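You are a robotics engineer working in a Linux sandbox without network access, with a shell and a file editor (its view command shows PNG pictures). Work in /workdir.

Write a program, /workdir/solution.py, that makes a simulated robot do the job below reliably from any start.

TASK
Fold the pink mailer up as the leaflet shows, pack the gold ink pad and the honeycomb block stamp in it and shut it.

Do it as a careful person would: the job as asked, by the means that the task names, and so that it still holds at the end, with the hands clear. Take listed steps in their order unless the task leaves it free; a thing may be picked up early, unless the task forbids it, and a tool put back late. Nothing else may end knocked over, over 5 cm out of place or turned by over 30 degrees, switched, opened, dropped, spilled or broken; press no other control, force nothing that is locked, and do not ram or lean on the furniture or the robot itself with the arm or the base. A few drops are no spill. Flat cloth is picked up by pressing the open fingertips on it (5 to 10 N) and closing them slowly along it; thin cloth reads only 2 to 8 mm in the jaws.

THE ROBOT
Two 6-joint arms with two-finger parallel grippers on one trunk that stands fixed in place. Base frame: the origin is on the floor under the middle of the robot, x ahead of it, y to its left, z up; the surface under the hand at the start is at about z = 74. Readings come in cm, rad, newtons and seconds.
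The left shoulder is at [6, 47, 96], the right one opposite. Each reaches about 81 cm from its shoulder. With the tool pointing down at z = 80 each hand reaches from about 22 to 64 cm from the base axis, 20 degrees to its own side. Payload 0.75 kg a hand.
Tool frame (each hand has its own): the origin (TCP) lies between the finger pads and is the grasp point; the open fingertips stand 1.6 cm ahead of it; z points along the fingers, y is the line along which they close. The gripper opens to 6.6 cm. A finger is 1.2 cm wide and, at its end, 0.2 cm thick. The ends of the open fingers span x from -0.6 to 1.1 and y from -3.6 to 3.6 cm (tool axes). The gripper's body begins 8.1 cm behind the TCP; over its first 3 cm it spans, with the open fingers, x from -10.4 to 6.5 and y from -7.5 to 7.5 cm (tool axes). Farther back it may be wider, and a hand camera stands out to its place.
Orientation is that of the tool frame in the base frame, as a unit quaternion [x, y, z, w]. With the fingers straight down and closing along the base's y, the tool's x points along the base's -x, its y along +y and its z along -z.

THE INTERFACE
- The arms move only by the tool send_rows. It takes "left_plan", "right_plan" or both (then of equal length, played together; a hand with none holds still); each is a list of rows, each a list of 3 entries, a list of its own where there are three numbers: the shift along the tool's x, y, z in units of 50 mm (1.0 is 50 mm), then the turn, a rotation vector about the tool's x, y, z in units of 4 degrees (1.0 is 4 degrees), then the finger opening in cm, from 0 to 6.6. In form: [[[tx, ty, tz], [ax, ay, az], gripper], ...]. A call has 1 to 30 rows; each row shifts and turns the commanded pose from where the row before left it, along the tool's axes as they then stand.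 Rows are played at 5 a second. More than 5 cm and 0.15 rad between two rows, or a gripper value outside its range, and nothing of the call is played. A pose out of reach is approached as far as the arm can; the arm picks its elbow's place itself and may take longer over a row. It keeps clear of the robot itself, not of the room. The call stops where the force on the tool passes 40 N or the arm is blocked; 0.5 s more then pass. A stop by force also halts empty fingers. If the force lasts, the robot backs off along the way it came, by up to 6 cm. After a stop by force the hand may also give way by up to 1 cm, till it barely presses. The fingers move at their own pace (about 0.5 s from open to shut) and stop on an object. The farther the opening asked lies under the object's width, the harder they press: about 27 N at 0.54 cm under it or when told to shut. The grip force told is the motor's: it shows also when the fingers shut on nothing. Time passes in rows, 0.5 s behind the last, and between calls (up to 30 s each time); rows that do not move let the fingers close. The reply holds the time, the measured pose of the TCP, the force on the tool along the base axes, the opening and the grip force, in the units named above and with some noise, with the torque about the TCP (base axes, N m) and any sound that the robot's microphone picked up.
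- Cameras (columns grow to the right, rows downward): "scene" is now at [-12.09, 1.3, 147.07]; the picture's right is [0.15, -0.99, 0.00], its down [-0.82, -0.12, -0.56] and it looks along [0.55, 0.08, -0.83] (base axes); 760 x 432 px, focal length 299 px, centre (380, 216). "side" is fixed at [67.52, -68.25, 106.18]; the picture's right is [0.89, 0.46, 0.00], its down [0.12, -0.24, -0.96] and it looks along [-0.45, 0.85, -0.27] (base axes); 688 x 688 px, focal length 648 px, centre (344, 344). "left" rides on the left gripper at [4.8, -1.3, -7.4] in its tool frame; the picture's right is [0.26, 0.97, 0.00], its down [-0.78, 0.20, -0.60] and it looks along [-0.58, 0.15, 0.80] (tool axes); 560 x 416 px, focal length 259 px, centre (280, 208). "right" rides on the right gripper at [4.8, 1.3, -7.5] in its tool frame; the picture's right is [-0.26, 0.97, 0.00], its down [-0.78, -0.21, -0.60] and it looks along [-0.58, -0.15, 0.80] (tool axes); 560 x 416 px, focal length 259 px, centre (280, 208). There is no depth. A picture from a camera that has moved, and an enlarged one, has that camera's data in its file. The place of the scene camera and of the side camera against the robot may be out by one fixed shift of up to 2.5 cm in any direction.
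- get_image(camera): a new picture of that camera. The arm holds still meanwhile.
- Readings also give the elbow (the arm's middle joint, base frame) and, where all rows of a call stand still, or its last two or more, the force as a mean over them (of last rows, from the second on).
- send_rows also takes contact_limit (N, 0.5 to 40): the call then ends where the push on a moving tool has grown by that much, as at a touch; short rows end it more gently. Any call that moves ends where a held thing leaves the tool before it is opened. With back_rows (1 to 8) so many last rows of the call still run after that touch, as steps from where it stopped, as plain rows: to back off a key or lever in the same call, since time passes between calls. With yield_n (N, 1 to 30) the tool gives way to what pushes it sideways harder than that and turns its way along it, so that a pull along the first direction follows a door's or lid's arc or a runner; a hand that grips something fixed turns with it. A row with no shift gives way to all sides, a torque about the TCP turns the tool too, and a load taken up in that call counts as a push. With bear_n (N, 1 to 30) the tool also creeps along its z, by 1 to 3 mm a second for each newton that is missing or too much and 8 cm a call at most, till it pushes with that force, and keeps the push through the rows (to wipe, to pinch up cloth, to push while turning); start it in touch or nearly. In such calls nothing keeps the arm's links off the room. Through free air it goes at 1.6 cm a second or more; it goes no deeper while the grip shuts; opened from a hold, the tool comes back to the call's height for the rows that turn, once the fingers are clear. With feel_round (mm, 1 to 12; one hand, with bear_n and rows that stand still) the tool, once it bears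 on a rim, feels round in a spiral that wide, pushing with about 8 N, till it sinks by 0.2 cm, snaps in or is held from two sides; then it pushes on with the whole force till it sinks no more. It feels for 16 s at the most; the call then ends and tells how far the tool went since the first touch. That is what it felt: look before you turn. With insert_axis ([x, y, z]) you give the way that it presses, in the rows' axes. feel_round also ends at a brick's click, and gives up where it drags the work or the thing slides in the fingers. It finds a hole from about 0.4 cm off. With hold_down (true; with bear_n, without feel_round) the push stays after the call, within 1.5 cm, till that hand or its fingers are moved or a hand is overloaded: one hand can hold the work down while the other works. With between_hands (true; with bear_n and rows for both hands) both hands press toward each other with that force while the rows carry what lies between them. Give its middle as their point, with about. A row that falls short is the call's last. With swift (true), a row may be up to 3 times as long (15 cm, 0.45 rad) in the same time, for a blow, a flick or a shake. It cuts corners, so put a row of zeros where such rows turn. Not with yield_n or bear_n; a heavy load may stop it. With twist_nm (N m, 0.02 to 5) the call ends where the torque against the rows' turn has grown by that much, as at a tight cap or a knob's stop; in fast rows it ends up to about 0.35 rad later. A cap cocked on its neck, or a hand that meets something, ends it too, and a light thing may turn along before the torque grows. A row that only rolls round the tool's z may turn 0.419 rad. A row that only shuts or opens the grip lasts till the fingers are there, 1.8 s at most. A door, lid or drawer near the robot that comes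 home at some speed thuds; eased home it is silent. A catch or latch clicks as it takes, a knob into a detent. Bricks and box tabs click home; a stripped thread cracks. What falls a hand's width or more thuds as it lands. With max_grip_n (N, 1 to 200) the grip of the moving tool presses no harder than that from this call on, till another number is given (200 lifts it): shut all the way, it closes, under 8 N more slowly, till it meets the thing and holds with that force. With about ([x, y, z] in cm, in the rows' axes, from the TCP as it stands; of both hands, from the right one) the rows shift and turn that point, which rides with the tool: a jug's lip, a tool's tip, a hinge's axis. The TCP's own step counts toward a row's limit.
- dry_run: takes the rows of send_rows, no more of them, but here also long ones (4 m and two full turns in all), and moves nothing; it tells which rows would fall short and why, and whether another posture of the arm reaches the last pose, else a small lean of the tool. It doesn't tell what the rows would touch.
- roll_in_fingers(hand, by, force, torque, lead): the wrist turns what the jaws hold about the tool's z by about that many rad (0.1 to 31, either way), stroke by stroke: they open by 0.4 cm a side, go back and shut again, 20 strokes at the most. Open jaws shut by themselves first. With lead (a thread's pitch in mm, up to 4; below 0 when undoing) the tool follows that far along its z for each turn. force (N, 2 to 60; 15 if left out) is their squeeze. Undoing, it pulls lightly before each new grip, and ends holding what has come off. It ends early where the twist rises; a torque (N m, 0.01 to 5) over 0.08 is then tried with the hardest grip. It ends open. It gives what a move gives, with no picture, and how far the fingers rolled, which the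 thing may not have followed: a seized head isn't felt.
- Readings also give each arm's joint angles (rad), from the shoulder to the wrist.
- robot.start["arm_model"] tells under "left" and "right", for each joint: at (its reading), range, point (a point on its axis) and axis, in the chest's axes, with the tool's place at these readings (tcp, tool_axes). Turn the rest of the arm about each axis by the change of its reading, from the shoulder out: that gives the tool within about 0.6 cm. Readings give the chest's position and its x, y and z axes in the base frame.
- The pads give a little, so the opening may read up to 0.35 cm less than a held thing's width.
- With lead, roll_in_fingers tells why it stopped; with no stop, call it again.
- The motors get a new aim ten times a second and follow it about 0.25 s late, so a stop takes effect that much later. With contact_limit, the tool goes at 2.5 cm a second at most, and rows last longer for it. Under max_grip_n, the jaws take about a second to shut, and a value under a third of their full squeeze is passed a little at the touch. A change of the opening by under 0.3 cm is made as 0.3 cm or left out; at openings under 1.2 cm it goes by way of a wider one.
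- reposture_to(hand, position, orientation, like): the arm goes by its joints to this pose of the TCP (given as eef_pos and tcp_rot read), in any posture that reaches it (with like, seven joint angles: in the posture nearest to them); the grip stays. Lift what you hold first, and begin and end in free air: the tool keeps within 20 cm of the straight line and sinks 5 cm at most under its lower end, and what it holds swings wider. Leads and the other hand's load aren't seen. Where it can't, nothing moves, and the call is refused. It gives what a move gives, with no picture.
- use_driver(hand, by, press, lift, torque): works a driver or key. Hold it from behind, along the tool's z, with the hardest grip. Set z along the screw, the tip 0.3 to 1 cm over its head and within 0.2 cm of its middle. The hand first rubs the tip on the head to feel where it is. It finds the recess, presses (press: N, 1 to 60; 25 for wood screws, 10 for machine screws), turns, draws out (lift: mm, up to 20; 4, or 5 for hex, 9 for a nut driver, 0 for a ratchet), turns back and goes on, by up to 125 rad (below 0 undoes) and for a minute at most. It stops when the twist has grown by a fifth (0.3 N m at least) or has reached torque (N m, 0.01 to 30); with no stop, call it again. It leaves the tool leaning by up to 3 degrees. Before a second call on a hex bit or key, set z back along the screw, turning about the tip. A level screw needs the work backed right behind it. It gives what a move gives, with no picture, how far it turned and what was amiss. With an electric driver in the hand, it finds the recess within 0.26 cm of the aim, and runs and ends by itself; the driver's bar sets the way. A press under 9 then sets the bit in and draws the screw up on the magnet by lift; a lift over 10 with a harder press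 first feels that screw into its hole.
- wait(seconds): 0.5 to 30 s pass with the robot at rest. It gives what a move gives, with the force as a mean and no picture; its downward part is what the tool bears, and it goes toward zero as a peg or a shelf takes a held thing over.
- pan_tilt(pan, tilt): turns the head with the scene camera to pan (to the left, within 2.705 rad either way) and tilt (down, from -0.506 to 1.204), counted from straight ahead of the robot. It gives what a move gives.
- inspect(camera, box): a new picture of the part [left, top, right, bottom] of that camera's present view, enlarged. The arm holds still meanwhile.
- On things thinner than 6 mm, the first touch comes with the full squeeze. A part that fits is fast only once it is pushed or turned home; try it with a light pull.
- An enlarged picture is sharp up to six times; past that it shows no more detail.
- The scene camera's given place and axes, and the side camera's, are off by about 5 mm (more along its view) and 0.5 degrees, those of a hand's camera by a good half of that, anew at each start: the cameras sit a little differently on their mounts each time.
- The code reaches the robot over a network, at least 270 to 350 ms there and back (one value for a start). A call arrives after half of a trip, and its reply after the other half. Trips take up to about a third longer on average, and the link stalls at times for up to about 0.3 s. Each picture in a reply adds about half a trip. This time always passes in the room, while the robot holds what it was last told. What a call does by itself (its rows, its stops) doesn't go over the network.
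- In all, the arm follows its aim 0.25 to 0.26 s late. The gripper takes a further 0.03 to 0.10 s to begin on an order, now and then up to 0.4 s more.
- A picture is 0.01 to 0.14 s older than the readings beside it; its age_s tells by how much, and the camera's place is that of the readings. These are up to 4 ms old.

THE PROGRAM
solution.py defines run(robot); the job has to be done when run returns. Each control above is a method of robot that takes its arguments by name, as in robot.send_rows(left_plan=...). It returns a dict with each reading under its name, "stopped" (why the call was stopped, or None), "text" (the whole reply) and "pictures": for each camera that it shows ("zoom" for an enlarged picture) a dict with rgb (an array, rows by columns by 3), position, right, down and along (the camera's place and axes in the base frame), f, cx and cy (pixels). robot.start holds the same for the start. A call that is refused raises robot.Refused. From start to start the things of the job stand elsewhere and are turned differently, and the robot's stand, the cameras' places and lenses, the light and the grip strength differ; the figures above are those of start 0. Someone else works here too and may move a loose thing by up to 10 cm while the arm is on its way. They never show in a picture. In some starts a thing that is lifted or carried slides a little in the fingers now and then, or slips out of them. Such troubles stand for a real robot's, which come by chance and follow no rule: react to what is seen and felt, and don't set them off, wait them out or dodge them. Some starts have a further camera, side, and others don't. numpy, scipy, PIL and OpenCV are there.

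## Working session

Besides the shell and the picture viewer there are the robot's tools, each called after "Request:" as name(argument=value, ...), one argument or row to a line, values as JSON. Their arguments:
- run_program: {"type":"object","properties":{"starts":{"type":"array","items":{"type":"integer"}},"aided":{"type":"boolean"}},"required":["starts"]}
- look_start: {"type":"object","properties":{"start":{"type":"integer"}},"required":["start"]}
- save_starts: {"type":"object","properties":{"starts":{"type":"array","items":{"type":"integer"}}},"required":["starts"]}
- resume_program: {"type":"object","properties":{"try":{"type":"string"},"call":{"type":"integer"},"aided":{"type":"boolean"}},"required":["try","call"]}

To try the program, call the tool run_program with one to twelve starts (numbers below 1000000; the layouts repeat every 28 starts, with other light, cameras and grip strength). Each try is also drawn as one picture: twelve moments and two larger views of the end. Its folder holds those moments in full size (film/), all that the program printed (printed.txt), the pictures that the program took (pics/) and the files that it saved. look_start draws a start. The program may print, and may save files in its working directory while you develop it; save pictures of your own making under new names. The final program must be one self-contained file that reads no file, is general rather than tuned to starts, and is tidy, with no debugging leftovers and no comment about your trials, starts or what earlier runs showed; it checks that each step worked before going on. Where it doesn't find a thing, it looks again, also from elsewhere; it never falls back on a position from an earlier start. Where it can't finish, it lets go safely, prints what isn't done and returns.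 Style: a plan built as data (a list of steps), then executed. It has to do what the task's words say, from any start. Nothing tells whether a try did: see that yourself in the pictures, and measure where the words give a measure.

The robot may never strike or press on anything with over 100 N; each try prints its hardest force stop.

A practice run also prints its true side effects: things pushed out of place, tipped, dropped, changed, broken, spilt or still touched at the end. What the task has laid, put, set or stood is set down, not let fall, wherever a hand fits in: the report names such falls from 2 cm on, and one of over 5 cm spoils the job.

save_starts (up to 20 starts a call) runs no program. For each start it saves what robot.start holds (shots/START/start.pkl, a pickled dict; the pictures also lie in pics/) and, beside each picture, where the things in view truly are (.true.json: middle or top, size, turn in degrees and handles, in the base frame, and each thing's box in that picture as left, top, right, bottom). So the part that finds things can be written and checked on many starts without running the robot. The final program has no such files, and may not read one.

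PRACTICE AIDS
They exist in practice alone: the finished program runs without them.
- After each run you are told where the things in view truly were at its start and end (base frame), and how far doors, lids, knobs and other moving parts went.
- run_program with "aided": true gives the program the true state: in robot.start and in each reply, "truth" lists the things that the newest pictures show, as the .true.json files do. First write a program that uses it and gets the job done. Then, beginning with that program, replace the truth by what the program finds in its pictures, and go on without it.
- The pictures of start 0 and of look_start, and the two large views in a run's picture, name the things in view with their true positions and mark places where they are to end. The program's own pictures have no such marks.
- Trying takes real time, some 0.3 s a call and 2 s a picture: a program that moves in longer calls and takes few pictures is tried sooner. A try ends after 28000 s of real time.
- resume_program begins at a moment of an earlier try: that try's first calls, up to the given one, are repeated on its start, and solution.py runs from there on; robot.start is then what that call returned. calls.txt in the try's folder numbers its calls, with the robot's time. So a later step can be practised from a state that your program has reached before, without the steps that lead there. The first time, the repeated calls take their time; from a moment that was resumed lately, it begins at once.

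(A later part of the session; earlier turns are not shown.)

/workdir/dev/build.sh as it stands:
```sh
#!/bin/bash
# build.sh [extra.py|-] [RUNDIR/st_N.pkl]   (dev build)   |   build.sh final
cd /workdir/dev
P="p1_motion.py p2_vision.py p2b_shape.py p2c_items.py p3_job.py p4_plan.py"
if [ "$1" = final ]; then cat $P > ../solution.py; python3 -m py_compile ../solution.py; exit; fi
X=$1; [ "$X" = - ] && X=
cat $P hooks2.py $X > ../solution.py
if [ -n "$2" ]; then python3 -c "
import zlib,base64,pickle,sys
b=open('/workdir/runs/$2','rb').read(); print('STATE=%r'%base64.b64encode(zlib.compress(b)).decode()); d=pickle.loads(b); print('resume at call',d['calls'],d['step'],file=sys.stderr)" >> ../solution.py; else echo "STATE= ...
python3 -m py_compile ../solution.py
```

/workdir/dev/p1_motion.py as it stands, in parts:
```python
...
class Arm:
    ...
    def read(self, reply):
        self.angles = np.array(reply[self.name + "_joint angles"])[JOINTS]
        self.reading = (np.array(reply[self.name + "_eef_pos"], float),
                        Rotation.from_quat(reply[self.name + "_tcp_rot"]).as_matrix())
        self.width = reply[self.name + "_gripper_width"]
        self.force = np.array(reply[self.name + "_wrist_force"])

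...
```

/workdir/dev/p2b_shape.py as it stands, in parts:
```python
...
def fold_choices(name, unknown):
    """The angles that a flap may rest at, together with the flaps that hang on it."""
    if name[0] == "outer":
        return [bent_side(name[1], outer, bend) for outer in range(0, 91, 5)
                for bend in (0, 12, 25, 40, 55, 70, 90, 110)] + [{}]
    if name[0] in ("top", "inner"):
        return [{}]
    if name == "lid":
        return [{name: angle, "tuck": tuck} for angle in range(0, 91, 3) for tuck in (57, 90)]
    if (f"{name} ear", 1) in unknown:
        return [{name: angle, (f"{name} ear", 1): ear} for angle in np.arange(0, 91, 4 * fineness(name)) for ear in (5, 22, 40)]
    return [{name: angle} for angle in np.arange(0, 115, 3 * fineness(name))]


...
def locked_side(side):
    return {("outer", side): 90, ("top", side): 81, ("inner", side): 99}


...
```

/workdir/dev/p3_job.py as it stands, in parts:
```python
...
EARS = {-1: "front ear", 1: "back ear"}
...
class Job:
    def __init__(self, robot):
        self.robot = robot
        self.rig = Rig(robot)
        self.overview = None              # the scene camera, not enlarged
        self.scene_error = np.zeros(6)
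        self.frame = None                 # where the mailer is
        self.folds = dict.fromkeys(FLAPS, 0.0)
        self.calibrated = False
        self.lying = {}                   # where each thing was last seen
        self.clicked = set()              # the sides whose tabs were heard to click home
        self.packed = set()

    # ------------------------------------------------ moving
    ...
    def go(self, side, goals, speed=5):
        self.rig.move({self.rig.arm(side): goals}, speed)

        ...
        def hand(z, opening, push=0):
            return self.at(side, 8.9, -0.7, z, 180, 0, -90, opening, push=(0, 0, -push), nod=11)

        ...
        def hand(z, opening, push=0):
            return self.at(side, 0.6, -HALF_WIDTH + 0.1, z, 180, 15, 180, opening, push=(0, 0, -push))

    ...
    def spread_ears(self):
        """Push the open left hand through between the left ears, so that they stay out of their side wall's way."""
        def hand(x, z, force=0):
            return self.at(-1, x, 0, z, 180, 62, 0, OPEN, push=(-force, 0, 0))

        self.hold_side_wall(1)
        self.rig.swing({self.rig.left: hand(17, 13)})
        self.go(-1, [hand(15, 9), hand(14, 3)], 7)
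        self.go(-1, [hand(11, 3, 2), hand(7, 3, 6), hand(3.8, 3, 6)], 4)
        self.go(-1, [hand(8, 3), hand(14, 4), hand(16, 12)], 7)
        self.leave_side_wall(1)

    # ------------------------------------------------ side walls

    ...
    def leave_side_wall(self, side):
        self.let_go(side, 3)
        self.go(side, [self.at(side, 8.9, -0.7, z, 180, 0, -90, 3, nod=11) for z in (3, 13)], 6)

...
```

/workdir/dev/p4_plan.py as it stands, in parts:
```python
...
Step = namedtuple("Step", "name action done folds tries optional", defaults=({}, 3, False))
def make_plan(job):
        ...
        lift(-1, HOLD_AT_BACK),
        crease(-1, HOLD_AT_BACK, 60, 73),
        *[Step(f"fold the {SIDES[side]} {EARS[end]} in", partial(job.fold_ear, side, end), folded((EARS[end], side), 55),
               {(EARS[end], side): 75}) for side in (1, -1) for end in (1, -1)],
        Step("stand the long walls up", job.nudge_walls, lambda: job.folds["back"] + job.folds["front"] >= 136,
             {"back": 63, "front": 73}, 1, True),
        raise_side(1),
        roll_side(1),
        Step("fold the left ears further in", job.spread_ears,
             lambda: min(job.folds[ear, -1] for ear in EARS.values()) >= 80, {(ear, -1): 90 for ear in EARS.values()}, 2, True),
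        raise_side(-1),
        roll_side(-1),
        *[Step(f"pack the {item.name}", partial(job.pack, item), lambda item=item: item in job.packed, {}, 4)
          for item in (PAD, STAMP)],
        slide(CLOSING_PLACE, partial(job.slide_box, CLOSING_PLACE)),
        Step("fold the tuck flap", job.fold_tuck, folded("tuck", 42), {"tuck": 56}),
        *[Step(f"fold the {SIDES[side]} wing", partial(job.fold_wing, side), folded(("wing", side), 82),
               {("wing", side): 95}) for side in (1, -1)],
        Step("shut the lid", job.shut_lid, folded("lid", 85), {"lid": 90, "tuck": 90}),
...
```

```bash
cd /workdir/dev; ./s.sh 069_start3 521
```

```text
STEP 521 roll the right side over and lock it
LOOK 524 q0.31 [39.4 2.4 -90.7] err [0 0 0.2]
526 draw_walls_upright | Rbe=73 Lfe=77 B=61 F=71 Lbe=73 Rfe=74 | 39.4 2.3 74.1 -91 t0 l[-7.1 0.7 13.2] e[0.2 0 0.1] F[-2 -5 3] w6.60
528 draw_walls_upright | | 39.4 2.3 74.1 -91 t0 l[-7.2 0.7 9.3] e[0.2 0 0.2] F[-1 -6 3] w6.60
530 draw_walls_upright | | 39.4 2.3 74.1 -91 t0 l[-7.3 0.8 8.1] e[0.2 0.1 0.2] F[-1 -4 3] w6.60
532 draw_walls_upright | Rbe=86 Lfe=82 B=91 F=84 Lbe=80 | 39.4 2.3 74.1 -91 t0 l[-6.9 0.4 5.8] e[0.4 0.3 0.6] F[-4 -7 19] w0.70
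LOOK 533 q0.24 [39.3 2.4 -90.9] err [-0.1 0 -0] B=89 F=88
537 curl_side | Rout=28 Rtop=19 Rin=6 | 39.4 2.2 74.1 -91 t0 r[21.7 -0.5 5.3] e[0.3 0.2 0.2] F[7 -4 4] w3.29
539 curl_side | Rwing=-4 Rbe=90 Rout=90 Rtop=87 Rin=15 Rfe=90 | 39.4 2.2 74.1 -91 t0 r[7.8 -0.3 4.9] e[0.2 0.4 0.4] F[7 -4 4] w6.55
![541] stopped in row 5 (right hand): the held thing left the tool; the commanded pose is now the measured one
543 press_tabs_home | Rtop=90 Rin=73 | 39.5 2.4 74.1 -91 t0 r[8.4 0 3.5] e[0.3 0.7 0.7] F[3 3 9] w1.78
545 pinch | Rtop=76 Rin=96 | 39.5 2.4 74.1 -91 t0 r[8.7 0 3.5] e[-0.1 0.6 0.4] F[-6 7 1] w1.25
547 pinch | Lfe=80 Rtop=69 Rin=110 Lbe=78 | 39.5 2.4 74.1 -91 t0 r[8.8 -0.1 3.6] e[-0.1 0.5 0.5] F[-6 6 1] w0.96
549 pinch | Rtop=71 | 39.5 2.4 74.1 -91 t0 r[8.8 -0.1 3.6] e[0 0.5 0.5] F[6 -3 13] w0.82
551 pinch | Rtop=73 Rin=107 | 39.5 2.4 74.1 -91 t0 r[8.9 -0.2 3.4] e[0 0.4 0.3] F[6 -3 13] w0.86
![553] heard: click, click
553 pinch | Rtop=80 Rin=100 Lbe=77 | 39.5 2.4 74.1 -91 t0 r[8.9 -0.1 3.4] e[0.1 0.4 0.3] F[10 -4 13] w1.01
555 pinch | Lfe=78 F=87 | 39.5 2.4 74.1 -91 t0 r[8.8 -0.1 3.5] e[0 0.5 0.4] F[-8 6 8] w0.84
557 let_go | | 39.5 2.4 74.2 -91 t0 r[8.9 -0.5 3.4] e[0 0.1 0.3] F[2 0 1] w3.05
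559 leave_side_wall | | 39.5 2.4 74.3 -91 t1 r[9 -0.6 12.6] e[0.1 0.1 -0.4] F[0 0 -3] w3.05
561 release_walls | Lfe=61 Lbe=62 | 39.5 1.7 74.1 -89 t0 l[-7.2 -0.3 8] e[-0.2 -0.3 -0.7] F[2 4 -6] w3.24
LOOK 568 q0.51 [39.6 1.8 -88.8] err [0.1 0 0.3] Rout=90 Rtop=83 Rin=22 B=88 F=87 MIS Lfe 82/61 Rin 22/99 Rfe 75/89
NOT DONE roll the right side over and lock it
STEP 568 roll the right side over and lock it
LOOK 571 q0.49 [39.6 1.8 -88.8] err [0.2 0 0.4] MIS Lfe 82/61
573 draw_walls_upright | B=89 | 39.5 1.7 74.1 -89 t0 l[-7.1 0.4 11.6] e[0 0.3 -0.2] F[-4 -4 3] w3.65
575 draw_walls_upright | | 39.5 1.7 74.1 -89 t0 l[-7 0.2 8] e[0 0.3 0] F[-2 -5 4] w3.65
577 draw_walls_upright | | 39.5 1.7 74.1 -89 t0 l[-7.1 0.1 6.9] e[0 0.2 0.1] F[-3 -4 5] w3.65
579 draw_walls_upright | Lfe=63 Lout=3 B=91 F=90 Lbe=69 | 39.6 1.5 74.7 -90 t3 l[-6.9 0.8 5.8] e[0.2 0.6 0.5] F[-3 -4 17] w0.67
LOOK 580 q0.22 [40 1.9 -87.9] err [0.5 0.3 2.6] B=90 F=91 MIS Lfe 82/63 Rin 22/99
584 curl_side | | 39.6 1.5 74.7 -90 t3 r[8.4 -0.9 7.9] e[0 -0.2 0.1] F[7 -5 1] w6.60
586 curl_side | | 39.7 1.4 74.7 -90 t3 r[7.4 -0.6 4.7] e[-0.2 0.1 0.2] F[6 -4 2] w6.60
588 press_tabs_home | Lout=1 Lbe=72 | 39.7 1.9 74.2 -91 t1 r[8.3 -0.7 2.2] e[0.1 0 -0.6] F[-9 6 -4] w1.87
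590 pinch | | 39.8 1.9 74.3 -91 t1 r[8.7 -0.6 2.4] e[-0.2 0.1 -0.7] F[-13 9 -1] w0.91
592 pinch | Lbe=68 | 39.8 1.6 74.2 -91 t0 r[9 -0.6 2] e[0.1 0 -1.1] F[-13 10 -4] w0.91
594 pinch | Lbe=66 | 39.8 1.4 74.4 -90 t1 r[9.2 -0.5 2.5] e[0.4 0.1 -0.6] F[4 -1 2] w0.84
596 pinch | | 39.8 1.4 74.4 -90 t2 r[9.3 -0.6 2.5] e[0.4 0.1 -0.6] F[7 -3 4] w0.84
598 pinch | | 39.8 1.4 74.5 -90 t2 r[9.2 -0.6 2.7] e[0.4 0.1 -0.4] F[10 -6 7] w0.94
600 pinch | Rin=102 Lbe=65 | 39.8 1.4 74.1 -90 t0 r[9.3 -0.4 2] e[0.4 0.2 -0.5] F[-7 5 -3] w0.84
602 pinch | Rtop=78 | 39.8 1.4 74.1 -90 t0 r[9.2 -0.5 1.9] e[0.4 0.1 -0.6] F[-7 6 -3] w0.91
604 press_tabs_home | | 39.8 1.4 74.2 -90 t0 r[9.2 -0.5 1.9] e[0.4 0.1 -0.6] F[-6 5 -4] w0.96
606 pinch | | 39.8 1.4 74.1 -90 t0 r[9.2 -0.6 1.9] e[0.4 0.1 -0.3] F[-2 2 18] w0.96
608 press_tabs_home | | 39.8 1.4 74.1 -90 t0 r[9.2 -0.5 1.9] e[0.4 0.1 -0.3] F[-3 3 11] w0.91
610 pinch | | 39.8 1.4 74.2 -90 t0 r[9.3 -0.6 1.9] e[0.4 0 -0.6] F[5 -2 2] w0.84
612 pinch | | 39.8 1.4 74.3 -91 t1 r[9.3 -0.5 2.1] e[0.4 0.1 -0.4] F[7 -4 5] w0.86
614 pinch | Rtop=79 Lbe=66 | 39.8 1.4 74.4 -90 t1 r[9.3 -0.5 2.3] e[0.5 0.1 -0.2] F[11 -5 8] w0.96
616 pinch | Lfe=61 | 39.9 1.4 74.1 -90 t0 r[9.3 -0.4 1.7] e[0.5 0.2 -0.2] F[-2 2 2] w0.84
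618 pinch | | 39.9 1.4 74.1 -90 t0 r[9.3 -0.4 1.7] e[0.4 0.2 -0.2] F[-4 2 2] w0.89
620 press_tabs_home | | 39.9 1.4 74.1 -90 t0 r[9.3 -0.4 1.7] e[0.4 0.2 -0.2] F[-3 3 0] w0.96
622 pinch | Lbe=64 | 39.8 1.4 74.1 -90 t0 r[9.3 -0.7 0.8] e[0.5 -0.1 -0.8] F[-4 3 15] w1.01
624 press_tabs_home | | 39.8 1.3 74.1 -90 t0 r[9.3 -0.9 0.6] e[0.4 -0.2 -1] F[-2 2 4] w0.91
626 pinch | | 39.8 1.3 74.3 -91 t1 r[9.4 -1 1] e[0.5 -0.3 -0.9] F[4 -3 2] w0.84
628 pinch | | 39.8 1.3 74.4 -91 t1 r[9.4 -0.9 1] e[0.5 -0.3 -0.9] F[9 -6 4] w0.86
630 pinch | Lout=3 Rin=100 | 39.9 1.3 74.6 -90 t3 r[9.4 -0.7 1.5] e[0.6 0 -0.4] F[11 -6 9] w0.91
632 uncurl_side | | 39.9 1.3 74.4 -90 t1 r[18.7 -1 13.5] e[-0.1 -0.3 -0.2] F[-1 0 -5] w6.41
634 release_walls | Lout=0 B=90 Lbe=57 | 40.1 0.4 74.1 -89 t0 l[-7.5 0.1 7.8] e[-0.4 0 -0.9] F[3 5 -7] w3.48
LOOK 641 q0.49 [40.1 0.6 -88.9] err [0 0 0.2] Rout=90 Rtop=79 Rin=22 B=88 F=90 MIS Lfe 81/60 Rin 22/99
NOT DONE roll the right side over and lock it
```

```bash
cd /workdir/dev; python3 - <<'E'
s=open('p2b_shape.py').read()
s=s.replace("for outer in range(0, 91, 5)","for outer in range(0, 71, 5)")
open('p2b_shape.py','w').write(s)
s=open('p4_plan.py').read()
s=s.replace("""        Step("fold the left ears further in", job.spread_ears,
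             lambda: min(job.folds[ear, -1] for ear in EARS.values()) >= 80, {(ear, -1): 90 for ear in EARS.values()}, 2, True),""","""        Step("fold the left ears further in", job.spread_ears,
             lambda: job.spread and min(job.folds[ear, -1] for ear in EARS.values()) >= 76,
             {(ear, -1): 90 for ear in EARS.values()}, 2, True),""")
open('p4_plan.py','w').write(s)
s=open('p3_job.py').read()
s=s.replace("""        self.packed = set()
""","""        self.spread = False               # whether the left ears have been folded a second time
        self.packed = set()
""")
s=s.replace("""        self.go(-1, [hand(8, 3), hand(14, 4), hand(16, 12)], 7)
        self.leave_side_wall(1)
""","""        self.go(-1, [hand(8, 3), hand(14, 4), hand(16, 12)], 7)
        self.leave_side_wall(1)
        self.spread = True
""")
open('p3_job.py','w').write(s)
E
cat > x13.py <<'E'
FROM='fold the left ears further in'
_mp=make_plan
def make_plan(j):
    j.folds.update(locked_side(1))
    return [s._replace(tries=min(s.tries,2)) for s in _mp(j)]
E
./build.sh x13.py 069_start3/st_568.pkl
```

```text
resume at call 568 roll the right side over and lock it
```

Request:
resume_program(
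  try="069_start3",
  call=568,
  aided=true,
)

```text
start 3: the program ran to its end; ended at 1445 s after 469 calls; force stops 0; side effects: none; picture: runs/070_start3/film.png
truly, at the start (base frame, cm): pink mailer middle [29.5, 0.7, 74.1], turned -120.0 degrees; gold ink pad middle [39.5, 32.0, 74.9], turned 152.0 degrees; pink mailer inside top [29.8, 0.5, 74.3], turned -120.0 degrees; honeycomb block stamp middle [36.8, -35.5, 74.9], turned -96.0 degrees; pink mailer right lid wing middle [39.8, -17.2, 74.1], turned to 0.0 degrees (shut 90.0, open 0.0); pink mailer right back ear middle [31.4, -13.8, 74.1], turned to 0.0 degrees (shut 90.0, open 0.0); pink mailer lid middle [44.9, -8.1, 74.1], turned to -0.0 degrees (shut 90.0, open 0.0); pink mailer left front ear middle [27.6, 15.2, 74.1], turned to -0.0 degrees (shut 90.0, open 0.0); pink mailer left outer wall middle [35.6, 11.5, 74.1], turned to -0.0 degrees (shut 90.0, open 0.0); pink mailer left wall top middle [37.3, 14.4, 74.1], turned to 0.0 degrees (shut 90.0, open 0.0); pink mailer back wall middle [37.3, -3.7, 74.1], turned to -0.0 degrees (shut 90.0, open 0.0); pink mailer left inner wall middle [39.0, 17.3, 74.1], turned to 0.0 degrees (shut 90.0, open 0.0); pink mailer tuck flap middle [52.2, -12.3, 74.1], turned to -0.0 degrees (shut 90.0, open 0.0); pink mailer right outer wall middle [23.3, -10.1, 74.1], turned to -0.0 degrees (shut 90.0, open 0.0); pink mailer right wall top middle [21.7, -13.0, 74.1], turned to 0.0 degrees (shut 90.0, open 0.0); pink mailer right inner wall middle [20.0, -15.9, 74.1], turned to 0.0 degrees (shut 90.0, open 0.0)
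truly, at the end (base frame, cm): pink mailer middle [35.8, -1.9, 74.1], turned -85.0 degrees; gold ink pad middle [36.0, 1.4, 75.2], turned 95.0 degrees; honeycomb block stamp middle [37.0, -5.2, 75.2], turned -84.0 degrees; pink mailer right wall top middle [36.6, -10.8, 80.3], turned to 80.6 degrees (shut 90.0, open 0.0); pink mailer right front ear middle [33.3, -11.1, 77.1], turned to 89.5 degrees (shut 90.0, open 0.0); pink mailer right outer wall middle [36.7, -11.2, 77.2], turned to 89.6 degrees (shut 90.0, open 0.0); pink mailer right inner wall middle [36.6, -10.5, 77.4], turned to 98.6 degrees (shut 90.0, open 0.0); pink mailer right lid wing middle [36.6, -9.9, 77.8], turned to 94.3 degrees (shut 90.0, open 0.0); pink mailer left wall top middle [35.0, 7.1, 80.3], turned to 82.3 degrees (shut 90.0, open 0.0); pink mailer right back ear middle [39.9, -10.5, 77.0], turned to 89.5 degrees (shut 90.0, open 0.0); pink mailer left outer wall middle [34.9, 7.4, 77.2], turned to 89.6 degrees (shut 90.0, open 0.0); pink mailer left front ear middle [31.7, 6.8, 77.1], turned to 89.5 degrees (shut 90.0, open 0.0); pink mailer left inner wall middle [35.0, 6.7, 77.3], turned to 97.0 degrees (shut 90.0, open 0.0); pink mailer left back ear middle [38.2, 7.4, 77.0], turned to 89.5 degrees (shut 90.0, open 0.0); pink mailer left lid wing middle [35.1, 6.2, 77.8], turned to 93.9 degrees (shut 90.0, open 0.0); napkin middle [58.0, 56.1, 76.7], its own corners [[47.9, 66.7, 78.5], [51.7, 53.0, 74.0], [67.2, 46.6, 74.8], [73.1, 54.7, 75.5]], 23% lying open
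truly, parts that move: pink mailer right lid wing turns from 90 (shut) to 0 (open) degrees: 0 at the start, -4.2 to 172 on the way, 94.3 at the end; pink mailer right back ear turns from 90 (shut) to 0 (open) degrees: 0 at the start, 0 to 90 on the way, 89.5 at the end; pink mailer lid turns from 90 (shut) to 0 (open) degrees: -0 at the start, -3.3 to 91.5 on the way, 91.3 at the end; pink mailer left front ear turns from 90 (shut) to 0 (open) degrees: -0 at the start, -0 to 149.5 on the way, 89.5 at the end; pink mailer left outer wall turns from 90 (shut) to 0 (open) degrees: -0 at the start, -0.1 to 90.4 on the way, 89.6 at the end; pink mailer left wall top turns from 90 (shut) to 0 (open) degrees: 0 at the start, 0 to 98.6 on the way, 82.3 at the end; pink mailer back wall turns from 90 (shut) to 0 (open) degrees: -0 at the start, -0 to 91.4 on the way, 91 at the end; pink mailer left inner wall turns from 90 (shut) to 0 (open) degrees: 0 at the start, 0 to 106 on the way, 97 at the end
UNDONE: shut the lid | repeated: [['pack the gold ink pad', 2], ['shut the lid', 2]]
```

```bash
cd /workdir/dev; ./s.sh 070_start3
```

```text
568 fold left ears further in Lfe=84 Lbe=84 MIS Rfe 75/89 | 591 raise left side Lout=40 Ltop=22 MIS Rfe 75/89 | 640 roll left side Lout=90 Ltop=81 Lin=99 B=88 F=90 MIS Rfe 75/89 [660] heard: click, click | 675 pack pad MIS Rfe 75/89 !the gold ink pad has turned in the hand NOT | 723 pack pad MIS Rfe 75/89 | 774 pack stamp MIS Rfe 75/89 | 825 slide 36 [35.7 -0.8 -89.1] MIS Rfe 75/89 | 848 fold tuck flap tuck=52 MIS Rfe 75/89 | 875 fold right wing Rwing=96 MIS Rfe 75/89 | 912 fold left wing Lwing=94 MIS Rfe 75/89 | 949 shut lid [35.8 -1.2 -86.4] lid=74 tuck=55 MIS Rfe 75/89 NOT | 993 shut lid [35.9 -1.7 -84.8] lid=81 tuck=87 MIS Rfe 75/89 NOT
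```

```bash
cd /workdir/dev; ./s.sh 070_start3 675 774 | cut -c1-200; ./s.sh 070_start3 949 | cut -c1-200
```

```text
LOOK 675 q0.53 [39.7 2 -89.1] err [0.2 0 0.6] Lout=90 Ltop=81 Lin=99 B=88 F=90 MIS Rfe 75/89
STEP 675 pack the gold ink pad
ITEM 676 gold q0.78 [36.1 36.7 -76] floor 0.0 ('true', [35.9, 36.7, 74.9], 105.0, 0, True)
680 pick | | 39.6 1.9 74.1 -89 t0 l[-34.6 -3.2 10.1] e[0.2 -0.3 0.1] F[-2 -5 2] w6.60
682 pick | | 39.6 1.9 74.1 -89 t0 l[-34.8 -3 10.1] e[0.1 -0.3 0.2] F[-1 -5 0] w6.60
ITEM 684 gold q0.72 [35.9 36.7 -76] floor 0.0 ('true', [35.9, 36.7, 74.9], 105.0, 0, True)
686 pick | | 39.6 1.9 74.1 -89 t0 l[-34.6 -3.3 4.2] e[0.1 -0.2 0.2] F[0 1 3] w6.60
688 pick | | 39.6 1.9 74.1 -89 t0 l[-34.9 -3.3 3.9] e[0 -0.4 0.1] F[-1 -2 3] w6.60
ITEM 690 gold q0.72 [35.9 36.7 -76] floor 0.0 ('true', [35.9, 36.7, 74.9], 105.0, 0, True)
692 pick | | 39.6 1.9 74.1 -89 t0 l[-34.8 -3.3 3.2] e[0 -0.2 0.2] F[0 1 4] w6.60
694 pick | | 39.6 1.9 74.1 -89 t0 l[-34.7 -3.2 2.4] e[0 -0.2 0.2] F[-1 -4 4] w6.60
696 pick | | 39.6 1.9 74.1 -89 t0 l[-34.6 -2.9 0.8] e[0.2 0 0.2] F[-1 -3 4] w6.60
698 pick | | 39.6 1.9 74.1 -89 t0 l[-34.5 -2.9 0.7] e[0.2 0 0.2] F[-1 -4 3] w5.30
701 move_item | | 39.6 1.9 74.1 -89 t0 l[-26 -2.9 4.1] e[0 -0.1 0.1] F[-4 -5 1] w5.30
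703 put_in_box | | 39.6 1.9 74.1 -89 t0 l[-19 -3.2 9.9] e[0 -0.4 -0.1] F[0 1 -4] w5.30
ITEM 706 gold q0.31 [39.1 18.6 -5] floor 9.2 ('true', [35.9, 20.9, 83.4], 91.0, 7, True)
710 move_item | | 39.6 1.9 74.1 -89 t0 l[-26.1 -3.2 9.5] e[-0.1 -0.4 0] F[5 4 -3] w5.30
712 release | | 39.6 1.9 74.1 -89 t0 l[-26.1 -2.8 1.2] e[-0.1 0 0.6] F[-4 -6 20] w5.30
714 release | | 39.6 1.9 74.1 -89 t0 l[-26 -2.6 1.3] e[0 0.1 0.7] F[0 1 2] w6.00
716 release | | 39.6 1.9 74.1 -89 t0 l[-25.9 -4.3 8.9] e[0.1 -0.2 -0.1] F[0 0 -4] w6.00
Could not pack the gold ink pad: the gold ink pad has turned in the hand
718 back_off | | 39.6 1.9 74.1 -89 t0 l[-25.8 -7.3 17.4] e[0.1 -0.3 -0.1] F[-1 1 -5] w6.60
LOOK 723 q0.53 [39.7 2.1 -89.1] err [0.2 0 0.6] MIS Rfe 75/89
NOT DONE pack the gold ink pad
STEP 723 pack the gold ink pad
ITEM 724 gold q0.77 [36.3 28 -89] floor 0.0 ('true', [36.1, 28.0, 74.9], 91.0, 0, True)
728 pick | | 39.6 1.9 74.1 -89 t0 l[-25.8 -3 10.2] e[0.2 -0.1 0.2] F[-2 -4 2] w6.60
730 pick | | 39.6 1.9 74.1 -89 t0 l[-26 -2.7 10] e[0.2 0 0.1] F[-1 -3 2] w6.60
ITEM 732 gold q0.73 [36.1 28 -90] floor 0.0 ('true', [36.1, 28.0, 74.9], 91.0, 0, True)
734 pick | | 39.6 1.9 74.1 -89 t0 l[-25.7 -3.4 4.1] e[0.3 -0.3 0.1] F[1 0 2] w6.60
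736 pick | | 39.6 1.9 74.1 -89 t0 l[-26.1 -3.2 3.9] e[0.1 -0.4 0] F[-2 -4 3] w6.60
ITEM 738 gold q0.74 [36.1 28 -90] floor 0.0 ('true', [36.1, 28.0, 74.9], 91.0, 0, True)
740 pick | | 39.6 1.9 74.1 -89 t0 l[-26 -3.3 3] e[0 -0.2 0] F[0 1 4] w6.60
742 pick | | 39.6 1.9 74.1 -89 t0 l[-26 -3.2 2.4] e[0 -0.3 -0] F[-3 -3 3] w6.60
744 pick | | 39.6 1.9 74.1 -89 t0 l[-25.8 -2.7 1] e[0.2 0.1 0.3] F[-1 -3 4] w6.60
746 pick | | 39.6 1.9 74.1 -89 t0 l[-25.8 -2.6 0.9] e[0.3 0.1 0.2] F[-3 -3 2] w5.30
749 move_item | | 39.6 1.9 74.1 -89 t0 l[-26.1 -3 3.9] e[-0.1 -0.2 -0.1] F[-2 -1 -2] w5.30
751 put_in_box | | 39.6 1.9 74.1 -89 t0 l[-19 -3.2 10] e[0 -0.4 0] F[0 1 -6] w5.30
ITEM 754 gold q0.76 [35.9 21.1 -88] floor 9.4 ('true', [35.7, 20.9, 84.1], 91.0, 1, True)
LOOK 755 q0.52 [39.7 2.1 -89.1] err [0.1 0 0.4]
757 put_in_box | | 39.6 1.9 74.1 -89 t0 l[-3.2 -1.4 9.8] e[-0.2 -0.3 -0.2] F[-8 -4 -1] w5.30
759 put_in_box | | 39.6 1.9 74.1 -89 t0 l[-3.1 0.3 7.9] e[-0.1 0.1 -0.1] F[-8 -5 1] w5.30
761 release | | 39.6 2.0 74.1 -89 t0 l[-3.2 0.8 1.3] e[-0.1 0 0.4] F[-8 -6 7] w5.30
763 release | | 39.5 2.2 74.1 -90 t0 l[-3 0.8 1.3] e[0 0.1 0.4] F[5 4 -1] w6.00
765 release | | 39.4 2.3 74.1 -90 t0 l[-3.4 -0.6 8.1] e[-0.3 0 -0.9] F[0 0 -5] w6.00
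ITEM 767 gold q0.62 [39.7 5.5 -90] floor 0.3 ('true', [39.7, 5.5, 75.2], 91.0, 0, True)
769 put_in_box | | 39.4 2.3 74.1 -90 t0 l[-25.8 -3.2 12.7] e[0.2 -0.2 -0.3] F[4 4 -2] w6.00
LOOK 774 q0.50 [39.5 2.5 -89.8] err [0.1 0 0.2] MIS Rfe 75/89
STEP 774 pack the honeycomb block stamp
LOOK 949 q0.77 [35.9 -0.7 -89.4] err [0.2 0 0] Lwing=94 MIS Rfe 75/89
STEP 949 shut the lid
LOOK 952 q0.73 [35.9 -0.7 -89.3] err [0.2 0 -0.1]
954 shut_lid | | 35.7 -0.9 74.1 -89 t0 l[-1.8 7.9 4] e[0.2 0 0] F[-6 -7 4] w0.00
956 shut_lid | | 35.7 -0.9 74.1 -89 t0 l[-2.1 6.7 2.7] e[0 -0.2 -0.7] F[5 9 -6] w0.00
958 shut_lid | | 35.7 -0.9 74.1 -89 t0 l[-2.1 6.5 3.2] e[0 -0.2 -0.8] F[5 9 -6] w0.00
962 shut_lid | tuck=59 | 35.7 -0.9 74.1 -89 t0 r[0.1 6.4 23.7] e[0.1 0 0.4] F[12 -7 -3] w6.55
964 shut_lid | | 35.7 -0.9 74.1 -89 t0 r[0 6.5 21.1] e[0 0 -0.7] F[-14 10 2] w6.55
966 shut_lid | | 35.7 -0.9 74.1 -89 t0 r[0 6.5 20.9] e[0 0 -0.4] F[-12 8 2] w6.55
968 shut_lid | lid=4 tuck=73 | 35.7 -0.9 74.1 -89 t0 r[0 4.9 19.5] e[0 0.1 -0.5] F[-14 8 3] w6.24
970 shut_lid | lid=11 B=91 tuck=85 | 35.7 -0.9 74.1 -89 t0 r[0.1 2.5 18] e[0.1 0.3 -0.1] F[-12 7 2] w5.42
972 shut_lid | lid=15 tuck=100 | 35.7 -0.9 74.1 -89 t0 r[0.2 0.4 16.1] e[0.2 0.5 0.2] F[-11 6 1] w4.39
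974 shut_lid | lid=30 tuck=103 | 35.7 -0.9 74.1 -89 t0 r[0.1 -1.2 14.2] e[0.3 0.4 0.5] F[-6 4 3] w3.86
976 shut_lid | lid=42 | 35.8 -0.8 74.1 -89 t0 r[-0.1 -2.4 12.5] e[0.1 0.1 0.8] F[0 0 7] w3.65
978 shut_lid | lid=51 tuck=106 | 35.8 -0.8 74.1 -89 t0 r[-0.3 -2.8 10.9] e[-0.2 -0.1 0.8] F[-1 -2 7] w4.01
980 shut_lid | lid=58 tuck=110 | 36.0 -0.9 74.1 -88 t0 r[-0.1 -2.7 9.7] e[-0.2 -0.2 0.7] F[-3 -1 5] w4.30
982 shut_lid | lid=64 tuck=108 | 36.1 -0.9 74.1 -87 t0 r[-0.1 -2.7 8.7] e[-0.2 -0.3 0.9] F[-1 -2 8] w4.66
984 shut_lid | lid=72 tuck=103 | 36.3 -1.0 74.1 -86 t0 r[0 -2.4 7.3] e[-0.2 -0.2 0.5] F[6 -5 5] w5.57
986 press_lid | lid=91 tuck=88 | 36.1 -1.2 74.1 -86 t0 r[0.6 -3.1 5.1] e[0.6 0.2 -0.4] F[2 2 10] w6.60
988 press_lid | | 35.9 -1.4 74.1 -86 t0 r[0.2 -3.5 12.8] e[0.2 -0.1 -0.3] F[0 1 -5] w6.55
LOOK 993 q0.41 [35.8 -1.2 -86.4] err [-0.1 0 -0.1] lid=74 tuck=55 MIS Rfe 75/89
NOT DONE shut the lid
STEP 993 shut the lid
LOOK 996 q0.41 [35.8 -1.2 -86.3] err [0 0 0] MIS lid 74/91 tuck 55/88
998 shut_lid | | 35.9 -1.4 74.1 -86 t0 l[-1.8 7.7 3.9] e[0.2 -0.1 -0.1] F[-5 -7 4] w0.00
1000 shut_lid | | 35.9 -1.4 74.1 -86 t0 l[-2 6.9 2.9] e[0.2 -0.1 -0.7] F[4 7 -5] w0.00
1002 shut_lid | | 35.9 -1.4 74.1 -86 t0 l[-2.1 6.6 3] e[0.1 -0.1 -1] F[5 8 -7] w0.00
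1006 shut_lid | | 35.9 -1.4 74.1 -86 t0 r[0.1 6.2 23.5] e[0.1 -0.3 0.2] F[11 -6 -3] w6.55
1008 shut_lid | | 35.9 -1.4 74.1 -86 t0 r[-0.1 6.3 21.9] e[-0.1 -0.1 0.1] F[-5 3 2] w6.55
1010 shut_lid | | 35.9 -1.4 74.1 -86 t0 r[0.1 6.6 21] e[0.1 0 0.3] F[-7 5 2] w6.55
1012 shut_lid | | 35.9 -1.4 74.1 -86 t0 r[0 4.9 18.8] e[0 0 -0.5] F[-11 8 -1] w6.24
1014 shut_lid | | 35.9 -1.4 74.1 -86 t0 r[0.2 2.4 17.4] e[0.2 0 -0.5] F[-11 8 0] w5.23
1016 shut_lid | | 35.9 -1.4 74.1 -86 t0 r[0 0.1 15.7] e[0.1 0 -0.4] F[-10 6 0] w4.54
1018 shut_lid | | 35.9 -1.4 74.1 -86 t0 r[0 -1.2 14] e[0.1 0.1 -0.3] F[-10 7 -2] w3.94
1020 shut_lid | | 35.9 -1.4 74.1 -86 t0 r[0.1 -1.9 12.5] e[0.2 0.2 -0] F[-3 3 1] w3.65
1022 shut_lid | | 35.9 -1.4 74.1 -86 t0 r[0 -2.4 11.2] e[0.2 0.2 0.4] F[-1 0 3] w3.94
1024 shut_lid | | 35.9 -1.4 74.1 -86 t0 r[0 -2.4 9.8] e[0.1 0.4 0.4] F[-1 1 3] w4.25
1026 shut_lid | | 35.9 -1.4 74.1 -86 t0 r[0 -2.6 8.6] e[0.1 0.3 0.3] F[-1 1 3] w4.75
1028 shut_lid | | 35.9 -1.4 74.1 -86 t0 r[0 -2.6 7.4] e[0.1 0.1 0.2] F[3 -1 3] w5.52
1030 press_lid | | 36.0 -1.7 74.1 -85 t0 r[0.8 -3.3 5.1] e[0.7 0.2 -0.4] F[-1 0 13] w6.60
1032 press_lid | | 35.8 -1.9 74.1 -85 t0 r[0.1 -3.6 12.9] e[0 -0.1 -0.1] F[-1 0 -5] w6.60
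LOOK 1037 q0.63 [35.9 -1.7 -84.8] err [0.1 0 -0] lid=81 tuck=87 MIS Rfe 75/89
NOT DONE shut the lid
```

View /workdir/runs/070_start3/film.png

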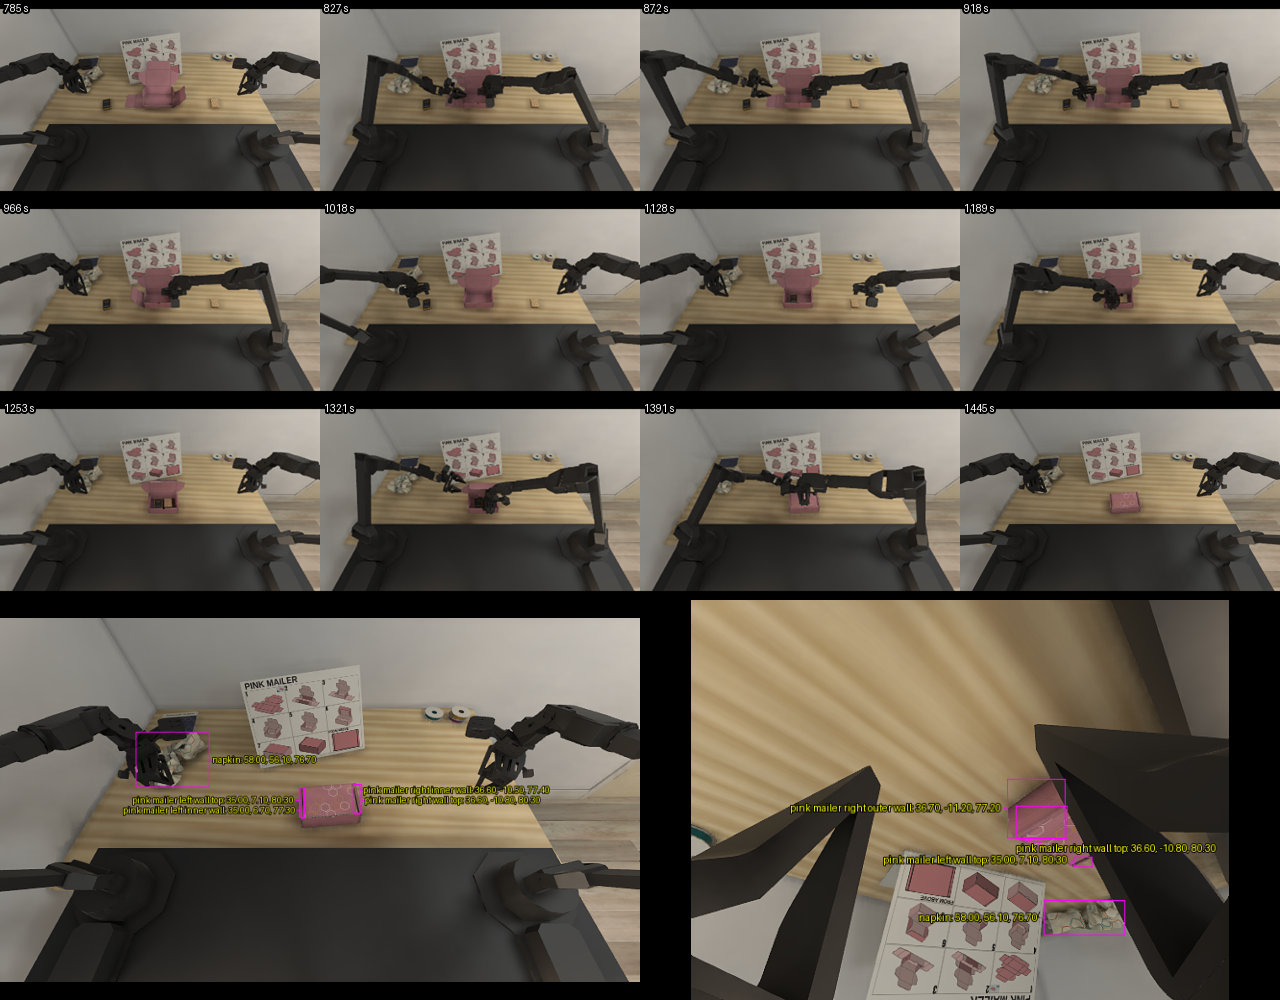

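```bash
cd /workdir/dev; sed -n 75,254p p2_vision.py; cat p2c_items.py; cat mock.py
```

```text
    """Points along anticlockwise polygons, and the outward direction at each."""
    points, outward = [], []
    for polygon in polygons:
        for a, b in zip(polygon, np.roll(polygon, -1, 0)):
            length = np.linalg.norm(b - a)
            count = int((length - 0.2) / spacing)
            for part in (np.arange(count) + 0.5) / max(count, 1):
                points.append(a + part * (b - a))
                outward.append(np.array([b[1] - a[1], a[0] - b[0]]) / length)
    return np.array(points), np.array(outward)


def lifted(points, height):
    return np.c_[points, np.full(len(points), height)]


RIM, RIM_OUTWARD = rim_points([OUTLINE] + SLOTS, 0.4)
FIELD = np.mgrid[-26:26:0.9, -16:33:0.9].reshape(2, -1).T
FIELD_DEPTH = np.array([cv2.pointPolygonTest(OUTLINE.astype(np.float32), tuple(p), True) for p in FIELD])
FIELD, FIELD_SIDE = FIELD[np.abs(FIELD_DEPTH) < 4], np.sign(FIELD_DEPTH[np.abs(FIELD_DEPTH) < 4])


# ---------------------------------------------------------------- pictures

class Camera(namedtuple("Camera", "position axes f centre")):
    """A pinhole camera; the columns of `axes` are the picture's right, down and along."""

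    @classmethod
    def of(cls, picture):
        axes = np.array([picture["right"], picture["down"], picture["along"]], float).T
        return cls(np.array(picture["position"], float), axes, picture["f"], np.array([picture["cx"], picture["cy"]]))

    def project(self, points):
        local = (points - self.position) @ self.axes
        return self.centre + self.f * local[..., :2] / np.maximum(local[..., 2:], 1e-3)

    def on_level(self, pixels, height):
        """The points at a height that show at these pixels."""
        rays = (np.asarray(pixels, float) - self.centre) / self.f @ self.axes[:, :2].T + self.axes[:, 2]
        return self.position + rays * (height - self.position[2]) / rays[..., 2:]

    def moved(self, change, pivot):
        """Shifted by change[:3] and turned by change[3:] about a pivot."""
        rotation = turn(change[3:])
        return self._replace(position=rotation @ (self.position - pivot) + pivot + change[:3],
                             axes=rotation @ self.axes)


class Colours:
    """Where a picture shows pink card and where the wooden table."""

    def __init__(self, rgb):
        self.rgb = rgb
        smooth = cv2.GaussianBlur(rgb.astype(np.float32), (0, 0), 0.8) + 4
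        red, blue = np.log(smooth[..., 0] / smooth[..., 1]), np.log(smooth[..., 2] / smooth[..., 1])
        self.light = smooth.mean(-1)
        self.pink = (red + blue > 0.2) & (red > 0.18) & (self.light > 45)
        self.wood = (red + blue < 0.05) & (red - blue > 0.25) & (self.light > 40)
        self.pinkness = smooth @ np.float32([1, -2, 1])
        self.table_light = np.median(self.light[self.wood]) if self.wood.any() else 120

    def within(self, pixels, margin):
        return ((pixels > margin) & (pixels < np.array(self.rgb.shape[1::-1]) - margin)).all(-1)


def sample(image, pixels):
    return map_coordinates(image.astype(np.float32, copy=False), [pixels[..., 1] - 0.5, pixels[..., 0] - 0.5], order=1)


# Points of the blank's rim (its frame), where each was seen, and the direction across the rim in the picture.
Sighting = namedtuple("Sighting", "points pixels across")


def sight_rim(colours, camera, frame, reach):
    """Find the flat blank's rim within `reach` pixels of where the camera should show it."""
    def shown(points):
        return camera.project(frame.world(lifted(points, CARD)))

    expected = shown(RIM)
    along = shown(RIM + 0.05 * RIM_OUTWARD[:, ::-1] * [-1, 1]) - expected
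    across = along[:, ::-1] * [1, -1] / (np.linalg.norm(along, axis=1)[:, None] + 1e-9)
    across *= np.sign((across * (shown(RIM + 0.05 * RIM_OUTWARD) - expected)).sum(1))[:, None]
    steps = np.arange(-reach - 5, reach + 5.01, 0.5)
    lines = expected[:, None] + across[:, None] * steps[:, None]
    pink, wood, level = (sample(image, lines) for image in (colours.pink, colours.wood, colours.pinkness))
    found = np.full(len(RIM), np.nan)
    for i in np.flatnonzero(colours.within(expected, 4)):
        ends = [j for j in np.flatnonzero((pink[i, :-1] >= 0.5) & (pink[i, 1:] < 0.5))
                if 8 <= j < len(steps) - 10 and pink[i, j - 4:j].min() > 0.5 and wood[i, j + 1:j + 16].max() > 0.5]
        if ends:
            j = min(ends, key=lambda end: abs(steps[end]))
            half = (level[i, j - 7:j - 3].mean() + level[i, j + 3:j + 7].mean()) / 2
            for k in range(j - 5, j + 5):
                if level[i, k] >= half > level[i, k + 1]:
                    found[i] = steps[k] + 0.5 * (level[i, k] - half) / (level[i, k] - level[i, k + 1])
                    break
    seen = ~np.isnan(found)
    return Sighting(lifted(RIM[seen], CARD), expected[seen] + across[seen] * found[seen, None], across[seen])


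def misfit(sighting, camera, frame):
    return ((camera.project(frame.world(sighting.points)) - sighting.pixels) * sighting.across).sum(1)


def match_blank(colours, camera, frame, pivot, doubt):
    """The sighting of the flat blank by a camera whose place is in doubt by so much (3 shifts, 3 turns)."""
    votes = cv2.GaussianBlur(colours.pink.astype(np.float32) - colours.wood, (0, 0), 2)
    field = frame.world(lifted(FIELD, CARD))

    def conflict(guess):
        pixels = camera.moved(guess * doubt, pivot).project(field)
        agreement = sample(votes, pixels) * FIELD_SIDE
        return np.maximum(-agreement, 0).sum() - 0.03 * np.maximum(agreement, 0).sum() + 0.5 * guess @ guess

    guesses = sorted(np.random.default_rng(0).normal(size=(200, 6)), key=conflict)[:2] + [np.zeros(6)]
    guess = min((minimize(conflict, g, method="Powell", options={"xtol": 0.02, "ftol": 1e-3}) for g in guesses),
                key=lambda result: result.fun).x
    for reach in (14, 8, 4, 3):
        sighting = sight_rim(colours, camera.moved(guess * doubt, pivot), frame, reach)
        if len(sighting.points) < 60:
            return None
        fit = least_squares(lambda g: np.r_[misfit(sighting, camera.moved(g * doubt, pivot), frame), 0.3 * g],
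                            guess, loss="soft_l1" if reach > 4 else "cauchy", f_scale=max(0.5, reach / 6))
        guess = fit.x
    return sighting if np.median(np.abs(fit.fun[:-6])) < 0.8 else None


def search_blank(colours, camera):
    """Roughly where the flat blank lies, with its lid away from the robot, or None."""
    cells = np.mgrid[-5:95:0.5, -60:60:0.5].transpose(1, 2, 0)
    pixels = camera.project(np.concatenate([cells, np.full(cells.shape[:2] + (1,), TABLE)], -1))
    votes = sample(colours.pink.astype(np.float32) - colours.wood, pixels)
    best = (0, None)
    for yaw in np.arange(-165, -14, 3):
        shape = np.zeros((130, 130), np.float32)
        corners = (OUTLINE @ about("z", yaw)[:2, :2].T * 2 + 65)[:, ::-1]
        cv2.fillPoly(shape, [np.round(corners).astype(np.int32)], 1)
        scores = cv2.matchTemplate(votes, 2 * shape - cv2.dilate(shape, np.ones((9, 9))), cv2.TM_CCORR)
        row, column = np.unravel_index(scores.argmax(), scores.shape)
        if scores.max() / shape.sum() > best[0]:
            best = (scores.max() / shape.sum(), Frame(*cells[row + 65, column + 65], yaw))
    return best[1] if best[0] > 0.6 else None


# ---------------------------------------------------------------- calibration

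# A picture of the flat blank: by which arm's camera (None: the scene camera), at which joint readings, the camera
# as it was told, and what it showed.
View = namedtuple("View", "arm angles camera sighting")


def hand_camera(arm, angles, told, offset, mount):
    """Where a hand's camera truly is."""
    read_tcp, read_axes, _ = arm.forward(angles)
    tcp, axes, _ = arm.forward(angles + offset)
    return told._replace(position=tcp + axes @ (read_axes.T @ (told.position - read_tcp) + mount[:3]),
                         axes=axes @ turn(mount[3:]) @ read_axes.T @ told.axes)


def calibrate(arms, views, rough):
    """Set the arms' joint offsets and camera mounts. Gives the scene camera's error, the blank's place and the misfit."""
    doubt = np.r_[np.tile(np.r_[np.radians([1.5, 0.7, 0.7, 3, 2, 3]), [0.3] * 3, [0.005] * 3], 2),
                  [1.5] * 3, [0.009] * 3, 3, 3, 5]

    def unpack(guess):
        values = guess * doubt
        return dict(zip(arms, values[:24].reshape(2, 2, 6))), values[24:30], Frame(*(values[30:] + rough))

    def misfits(guess):
        errors, scene, frame = unpack(guess)
        cameras = [hand_camera(v.arm, v.angles, v.camera, *errors[v.arm]) if v.arm
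                   else v.camera.moved(scene, v.camera.position) for v in views]
        return np.concatenate([misfit(v.sighting, camera, frame)[::2] for v, camera in zip(views, cameras)] + [1.5 * guess])

    fit = least_squares(misfits, np.zeros(len(doubt)), loss="soft_l1", max_nfev=25, ftol=1e-4)
    errors, scene, frame = unpack(fit.x)
    for arm in arms:
        arm.target = arm.target + errors[arm][0] - arm.offset
        arm.offset, arm.mount = errors[arm]
    return scene, frame, np.median(np.abs(fit.fun))


# ---------------------------------------------------------------- the things to pack

def black_label(points):
    """How dark the ink pad's top is at these points of it."""
    return (np.abs(points) < (2.4, 3.8)).all(-1)


def honeycomb(points):
    """How dark the stamp's top is at these points of it."""
    waves = sum(np.cos(points @ polar(4 * np.pi / (1.39 * np.sqrt(3)), angle)) for angle in (30, 90, 150))
    return (waves < -0.6) * (np.abs(points) < (2.3, 3.3)).all(-1)


# A thing's frame has its x along the short sides. Its print is darker than what lies round it within `span`.
Item = namedtuple("Item", "name side width length height slot print span contrast margin")
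PAD = Item("gold ink pad", -1, 5.4, 8.2, 1.8, 3.0, black_label, 7.0, 0.9, 0.1)
STAMP = Item("honeycomb block stamp", 1, 5.0, 7.0, 1.9, 3.3, honeycomb, 0.8, 0.3, -0.2)


def match_item(item, rgb, camera, centre, reach, floor=0.0):
    """Where a thing lies within reach of a point, and how well its print matches there (1 at best)."""
    cell, half = 0.1, 50
    steps = np.arange(-reach - half * cell, reach + half * cell, cell)
    cells = np.stack(np.meshgrid(centre[0] + steps, centre[1] + steps, [TABLE + floor + item.height], indexing="ij"), -1)
    view = cv2.remap(cv2.GaussianBlur(rgb[..., 0].astype(np.float32), (0, 0), 0.6),
                     np.float32(camera.project(cells[:, :, 0]) - 0.5), None, cv2.INTER_LINEAR, borderValue=128)
    view = np.log(cv2.GaussianBlur(view, (0, 0), 0.8) + 8)
    dark = np.minimum(cv2.morphologyEx(view, cv2.MORPH_BLACKHAT, np.ones((int(item.span / cell) | 1,) * 2)), item.contrast)
    _, regions, sizes, _ = cv2.connectedComponentsWithStats(np.uint8(view < np.median(view) - 0.7))
    dark[(regions > 0) & (sizes[regions, cv2.CC_STAT_AREA] * cell ** 2 > 50)] = 0       # fingers, shadows
    grid = np.moveaxis(np.mgrid[-half:half + 1, -half:half + 1], 0, -1) * cell

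    def match(yaw):
        points = grid @ about("z", yaw)[:2, :2]
        top = np.float32((np.abs(points) < np.array([item.width, item.length]) / 2 + item.margin).all(-1))
        pattern = cv2.GaussianBlur(np.float32(item.print(points)), (0, 0), 0.8)
        pattern = top * (pattern - pattern[top > 0].mean())
        total, mean, square = (cv2.matchTemplate(image, mask, cv2.TM_CCORR) for image, mask in (
            (dark, pattern / np.linalg.norm(pattern)), (dark, top / top.sum()), (dark ** 2, top / top.sum())))
        likeness = total / np.sqrt(top.sum() * (np.maximum(square - mean ** 2, 0) + (0.1 * item.contrast) ** 2))
        best = np.unravel_index((likeness * np.abs(total)).argmax(), total.shape)
        return likeness[best] * abs(total[best]), Frame(*cells[best[0] + half, best[1] + half, 0, :2], yaw), likeness[best]

    rough = sorted(map(match, np.arange(-180, 0, 4)))[-3:]
    return max(match(place.yaw + change) for _, place, _ in rough for change in (-2, -1, 0, 1, 2))[1:]
# offline smoke test: perfect kinematic robot, perception stubbed.  mock.py [dx dy dyaw]
import sys,pickle,os
for f in "p1_motion.py p2_vision.py p2b_shape.py p2c_items.py p3_job.py p4_plan.py".split(): exec(compile(open('/workdir/dev/'+f).read(),f,'exec'))
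class R:
    start=pickle.load(open('/workdir/shots/3/start.pkl','rb'))
    class Refused(Exception): pass
def trial(off,pad,stamp,blank):
    j=Job(R); out=[]
    def play(tracks,carrying=False,**o):
        for a,t in tracks.items():
            a.target,a.opening,a.push=t[-1]; a.angles=a.target; a.width=a.opening
    j.rig.play=play; j.rig.pause=lambda *a:None; j.holds=lambda it:True
    j.frame=Frame(*blank); j.calibrated=True; j.park(); L={PAD:Frame(*pad),STAMP:Frame(*stamp)}
    def look(e=None,settled=False):
        j.folds.update(e or {}); j.folds.update({k:v for k,v in (e or {}).items()})
        if j.frame in (FLAT_PLACE,HALF_WAY,WORK_PLACE,CLOSING_PLACE): j.frame=Frame(*np.add(j.frame,off)); j.offd=True
        return 0
    j.look=look
    def find(it): j.lying[it]=j.lying.get(it,L[it]); return j.lying[it]
    j.find_item=find; j.spot_item=lambda it,c,r,f=0: c if isinstance(c,Frame) else Frame(c[0],c[1],-90)
    for s in make_plan(j)[1:]:
        try: s.action(); j.park()
        except Failed as e: out.append('%s: %s'%(s.name,e)); j.back_off(); j.park()
        look(s.folds)
    return out
if __name__=='__main__':
    import json
    for k,off in enumerate([(0,0,0),(2,0,5),(-2,0,-5),(2,2,-5),(-2,-2,5),(0,2,5),(0,-2,-5)]*int(sys.argv[1])):
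        T={t['name']:(*t['centre'][:2],t.get('yaw')) for t in json.load(open('/workdir/shots/%d/pics/000_scene.true.json'%k))['things'] if 'centre' in t}
        f=lambda t:(t[0],t[1],t[2]%180-180)
        print(k,off,trial(np.add(off,1e-6),f(T[PAD.name]),f(T[STAMP.name]),T['pink mailer']),flush=True)
```

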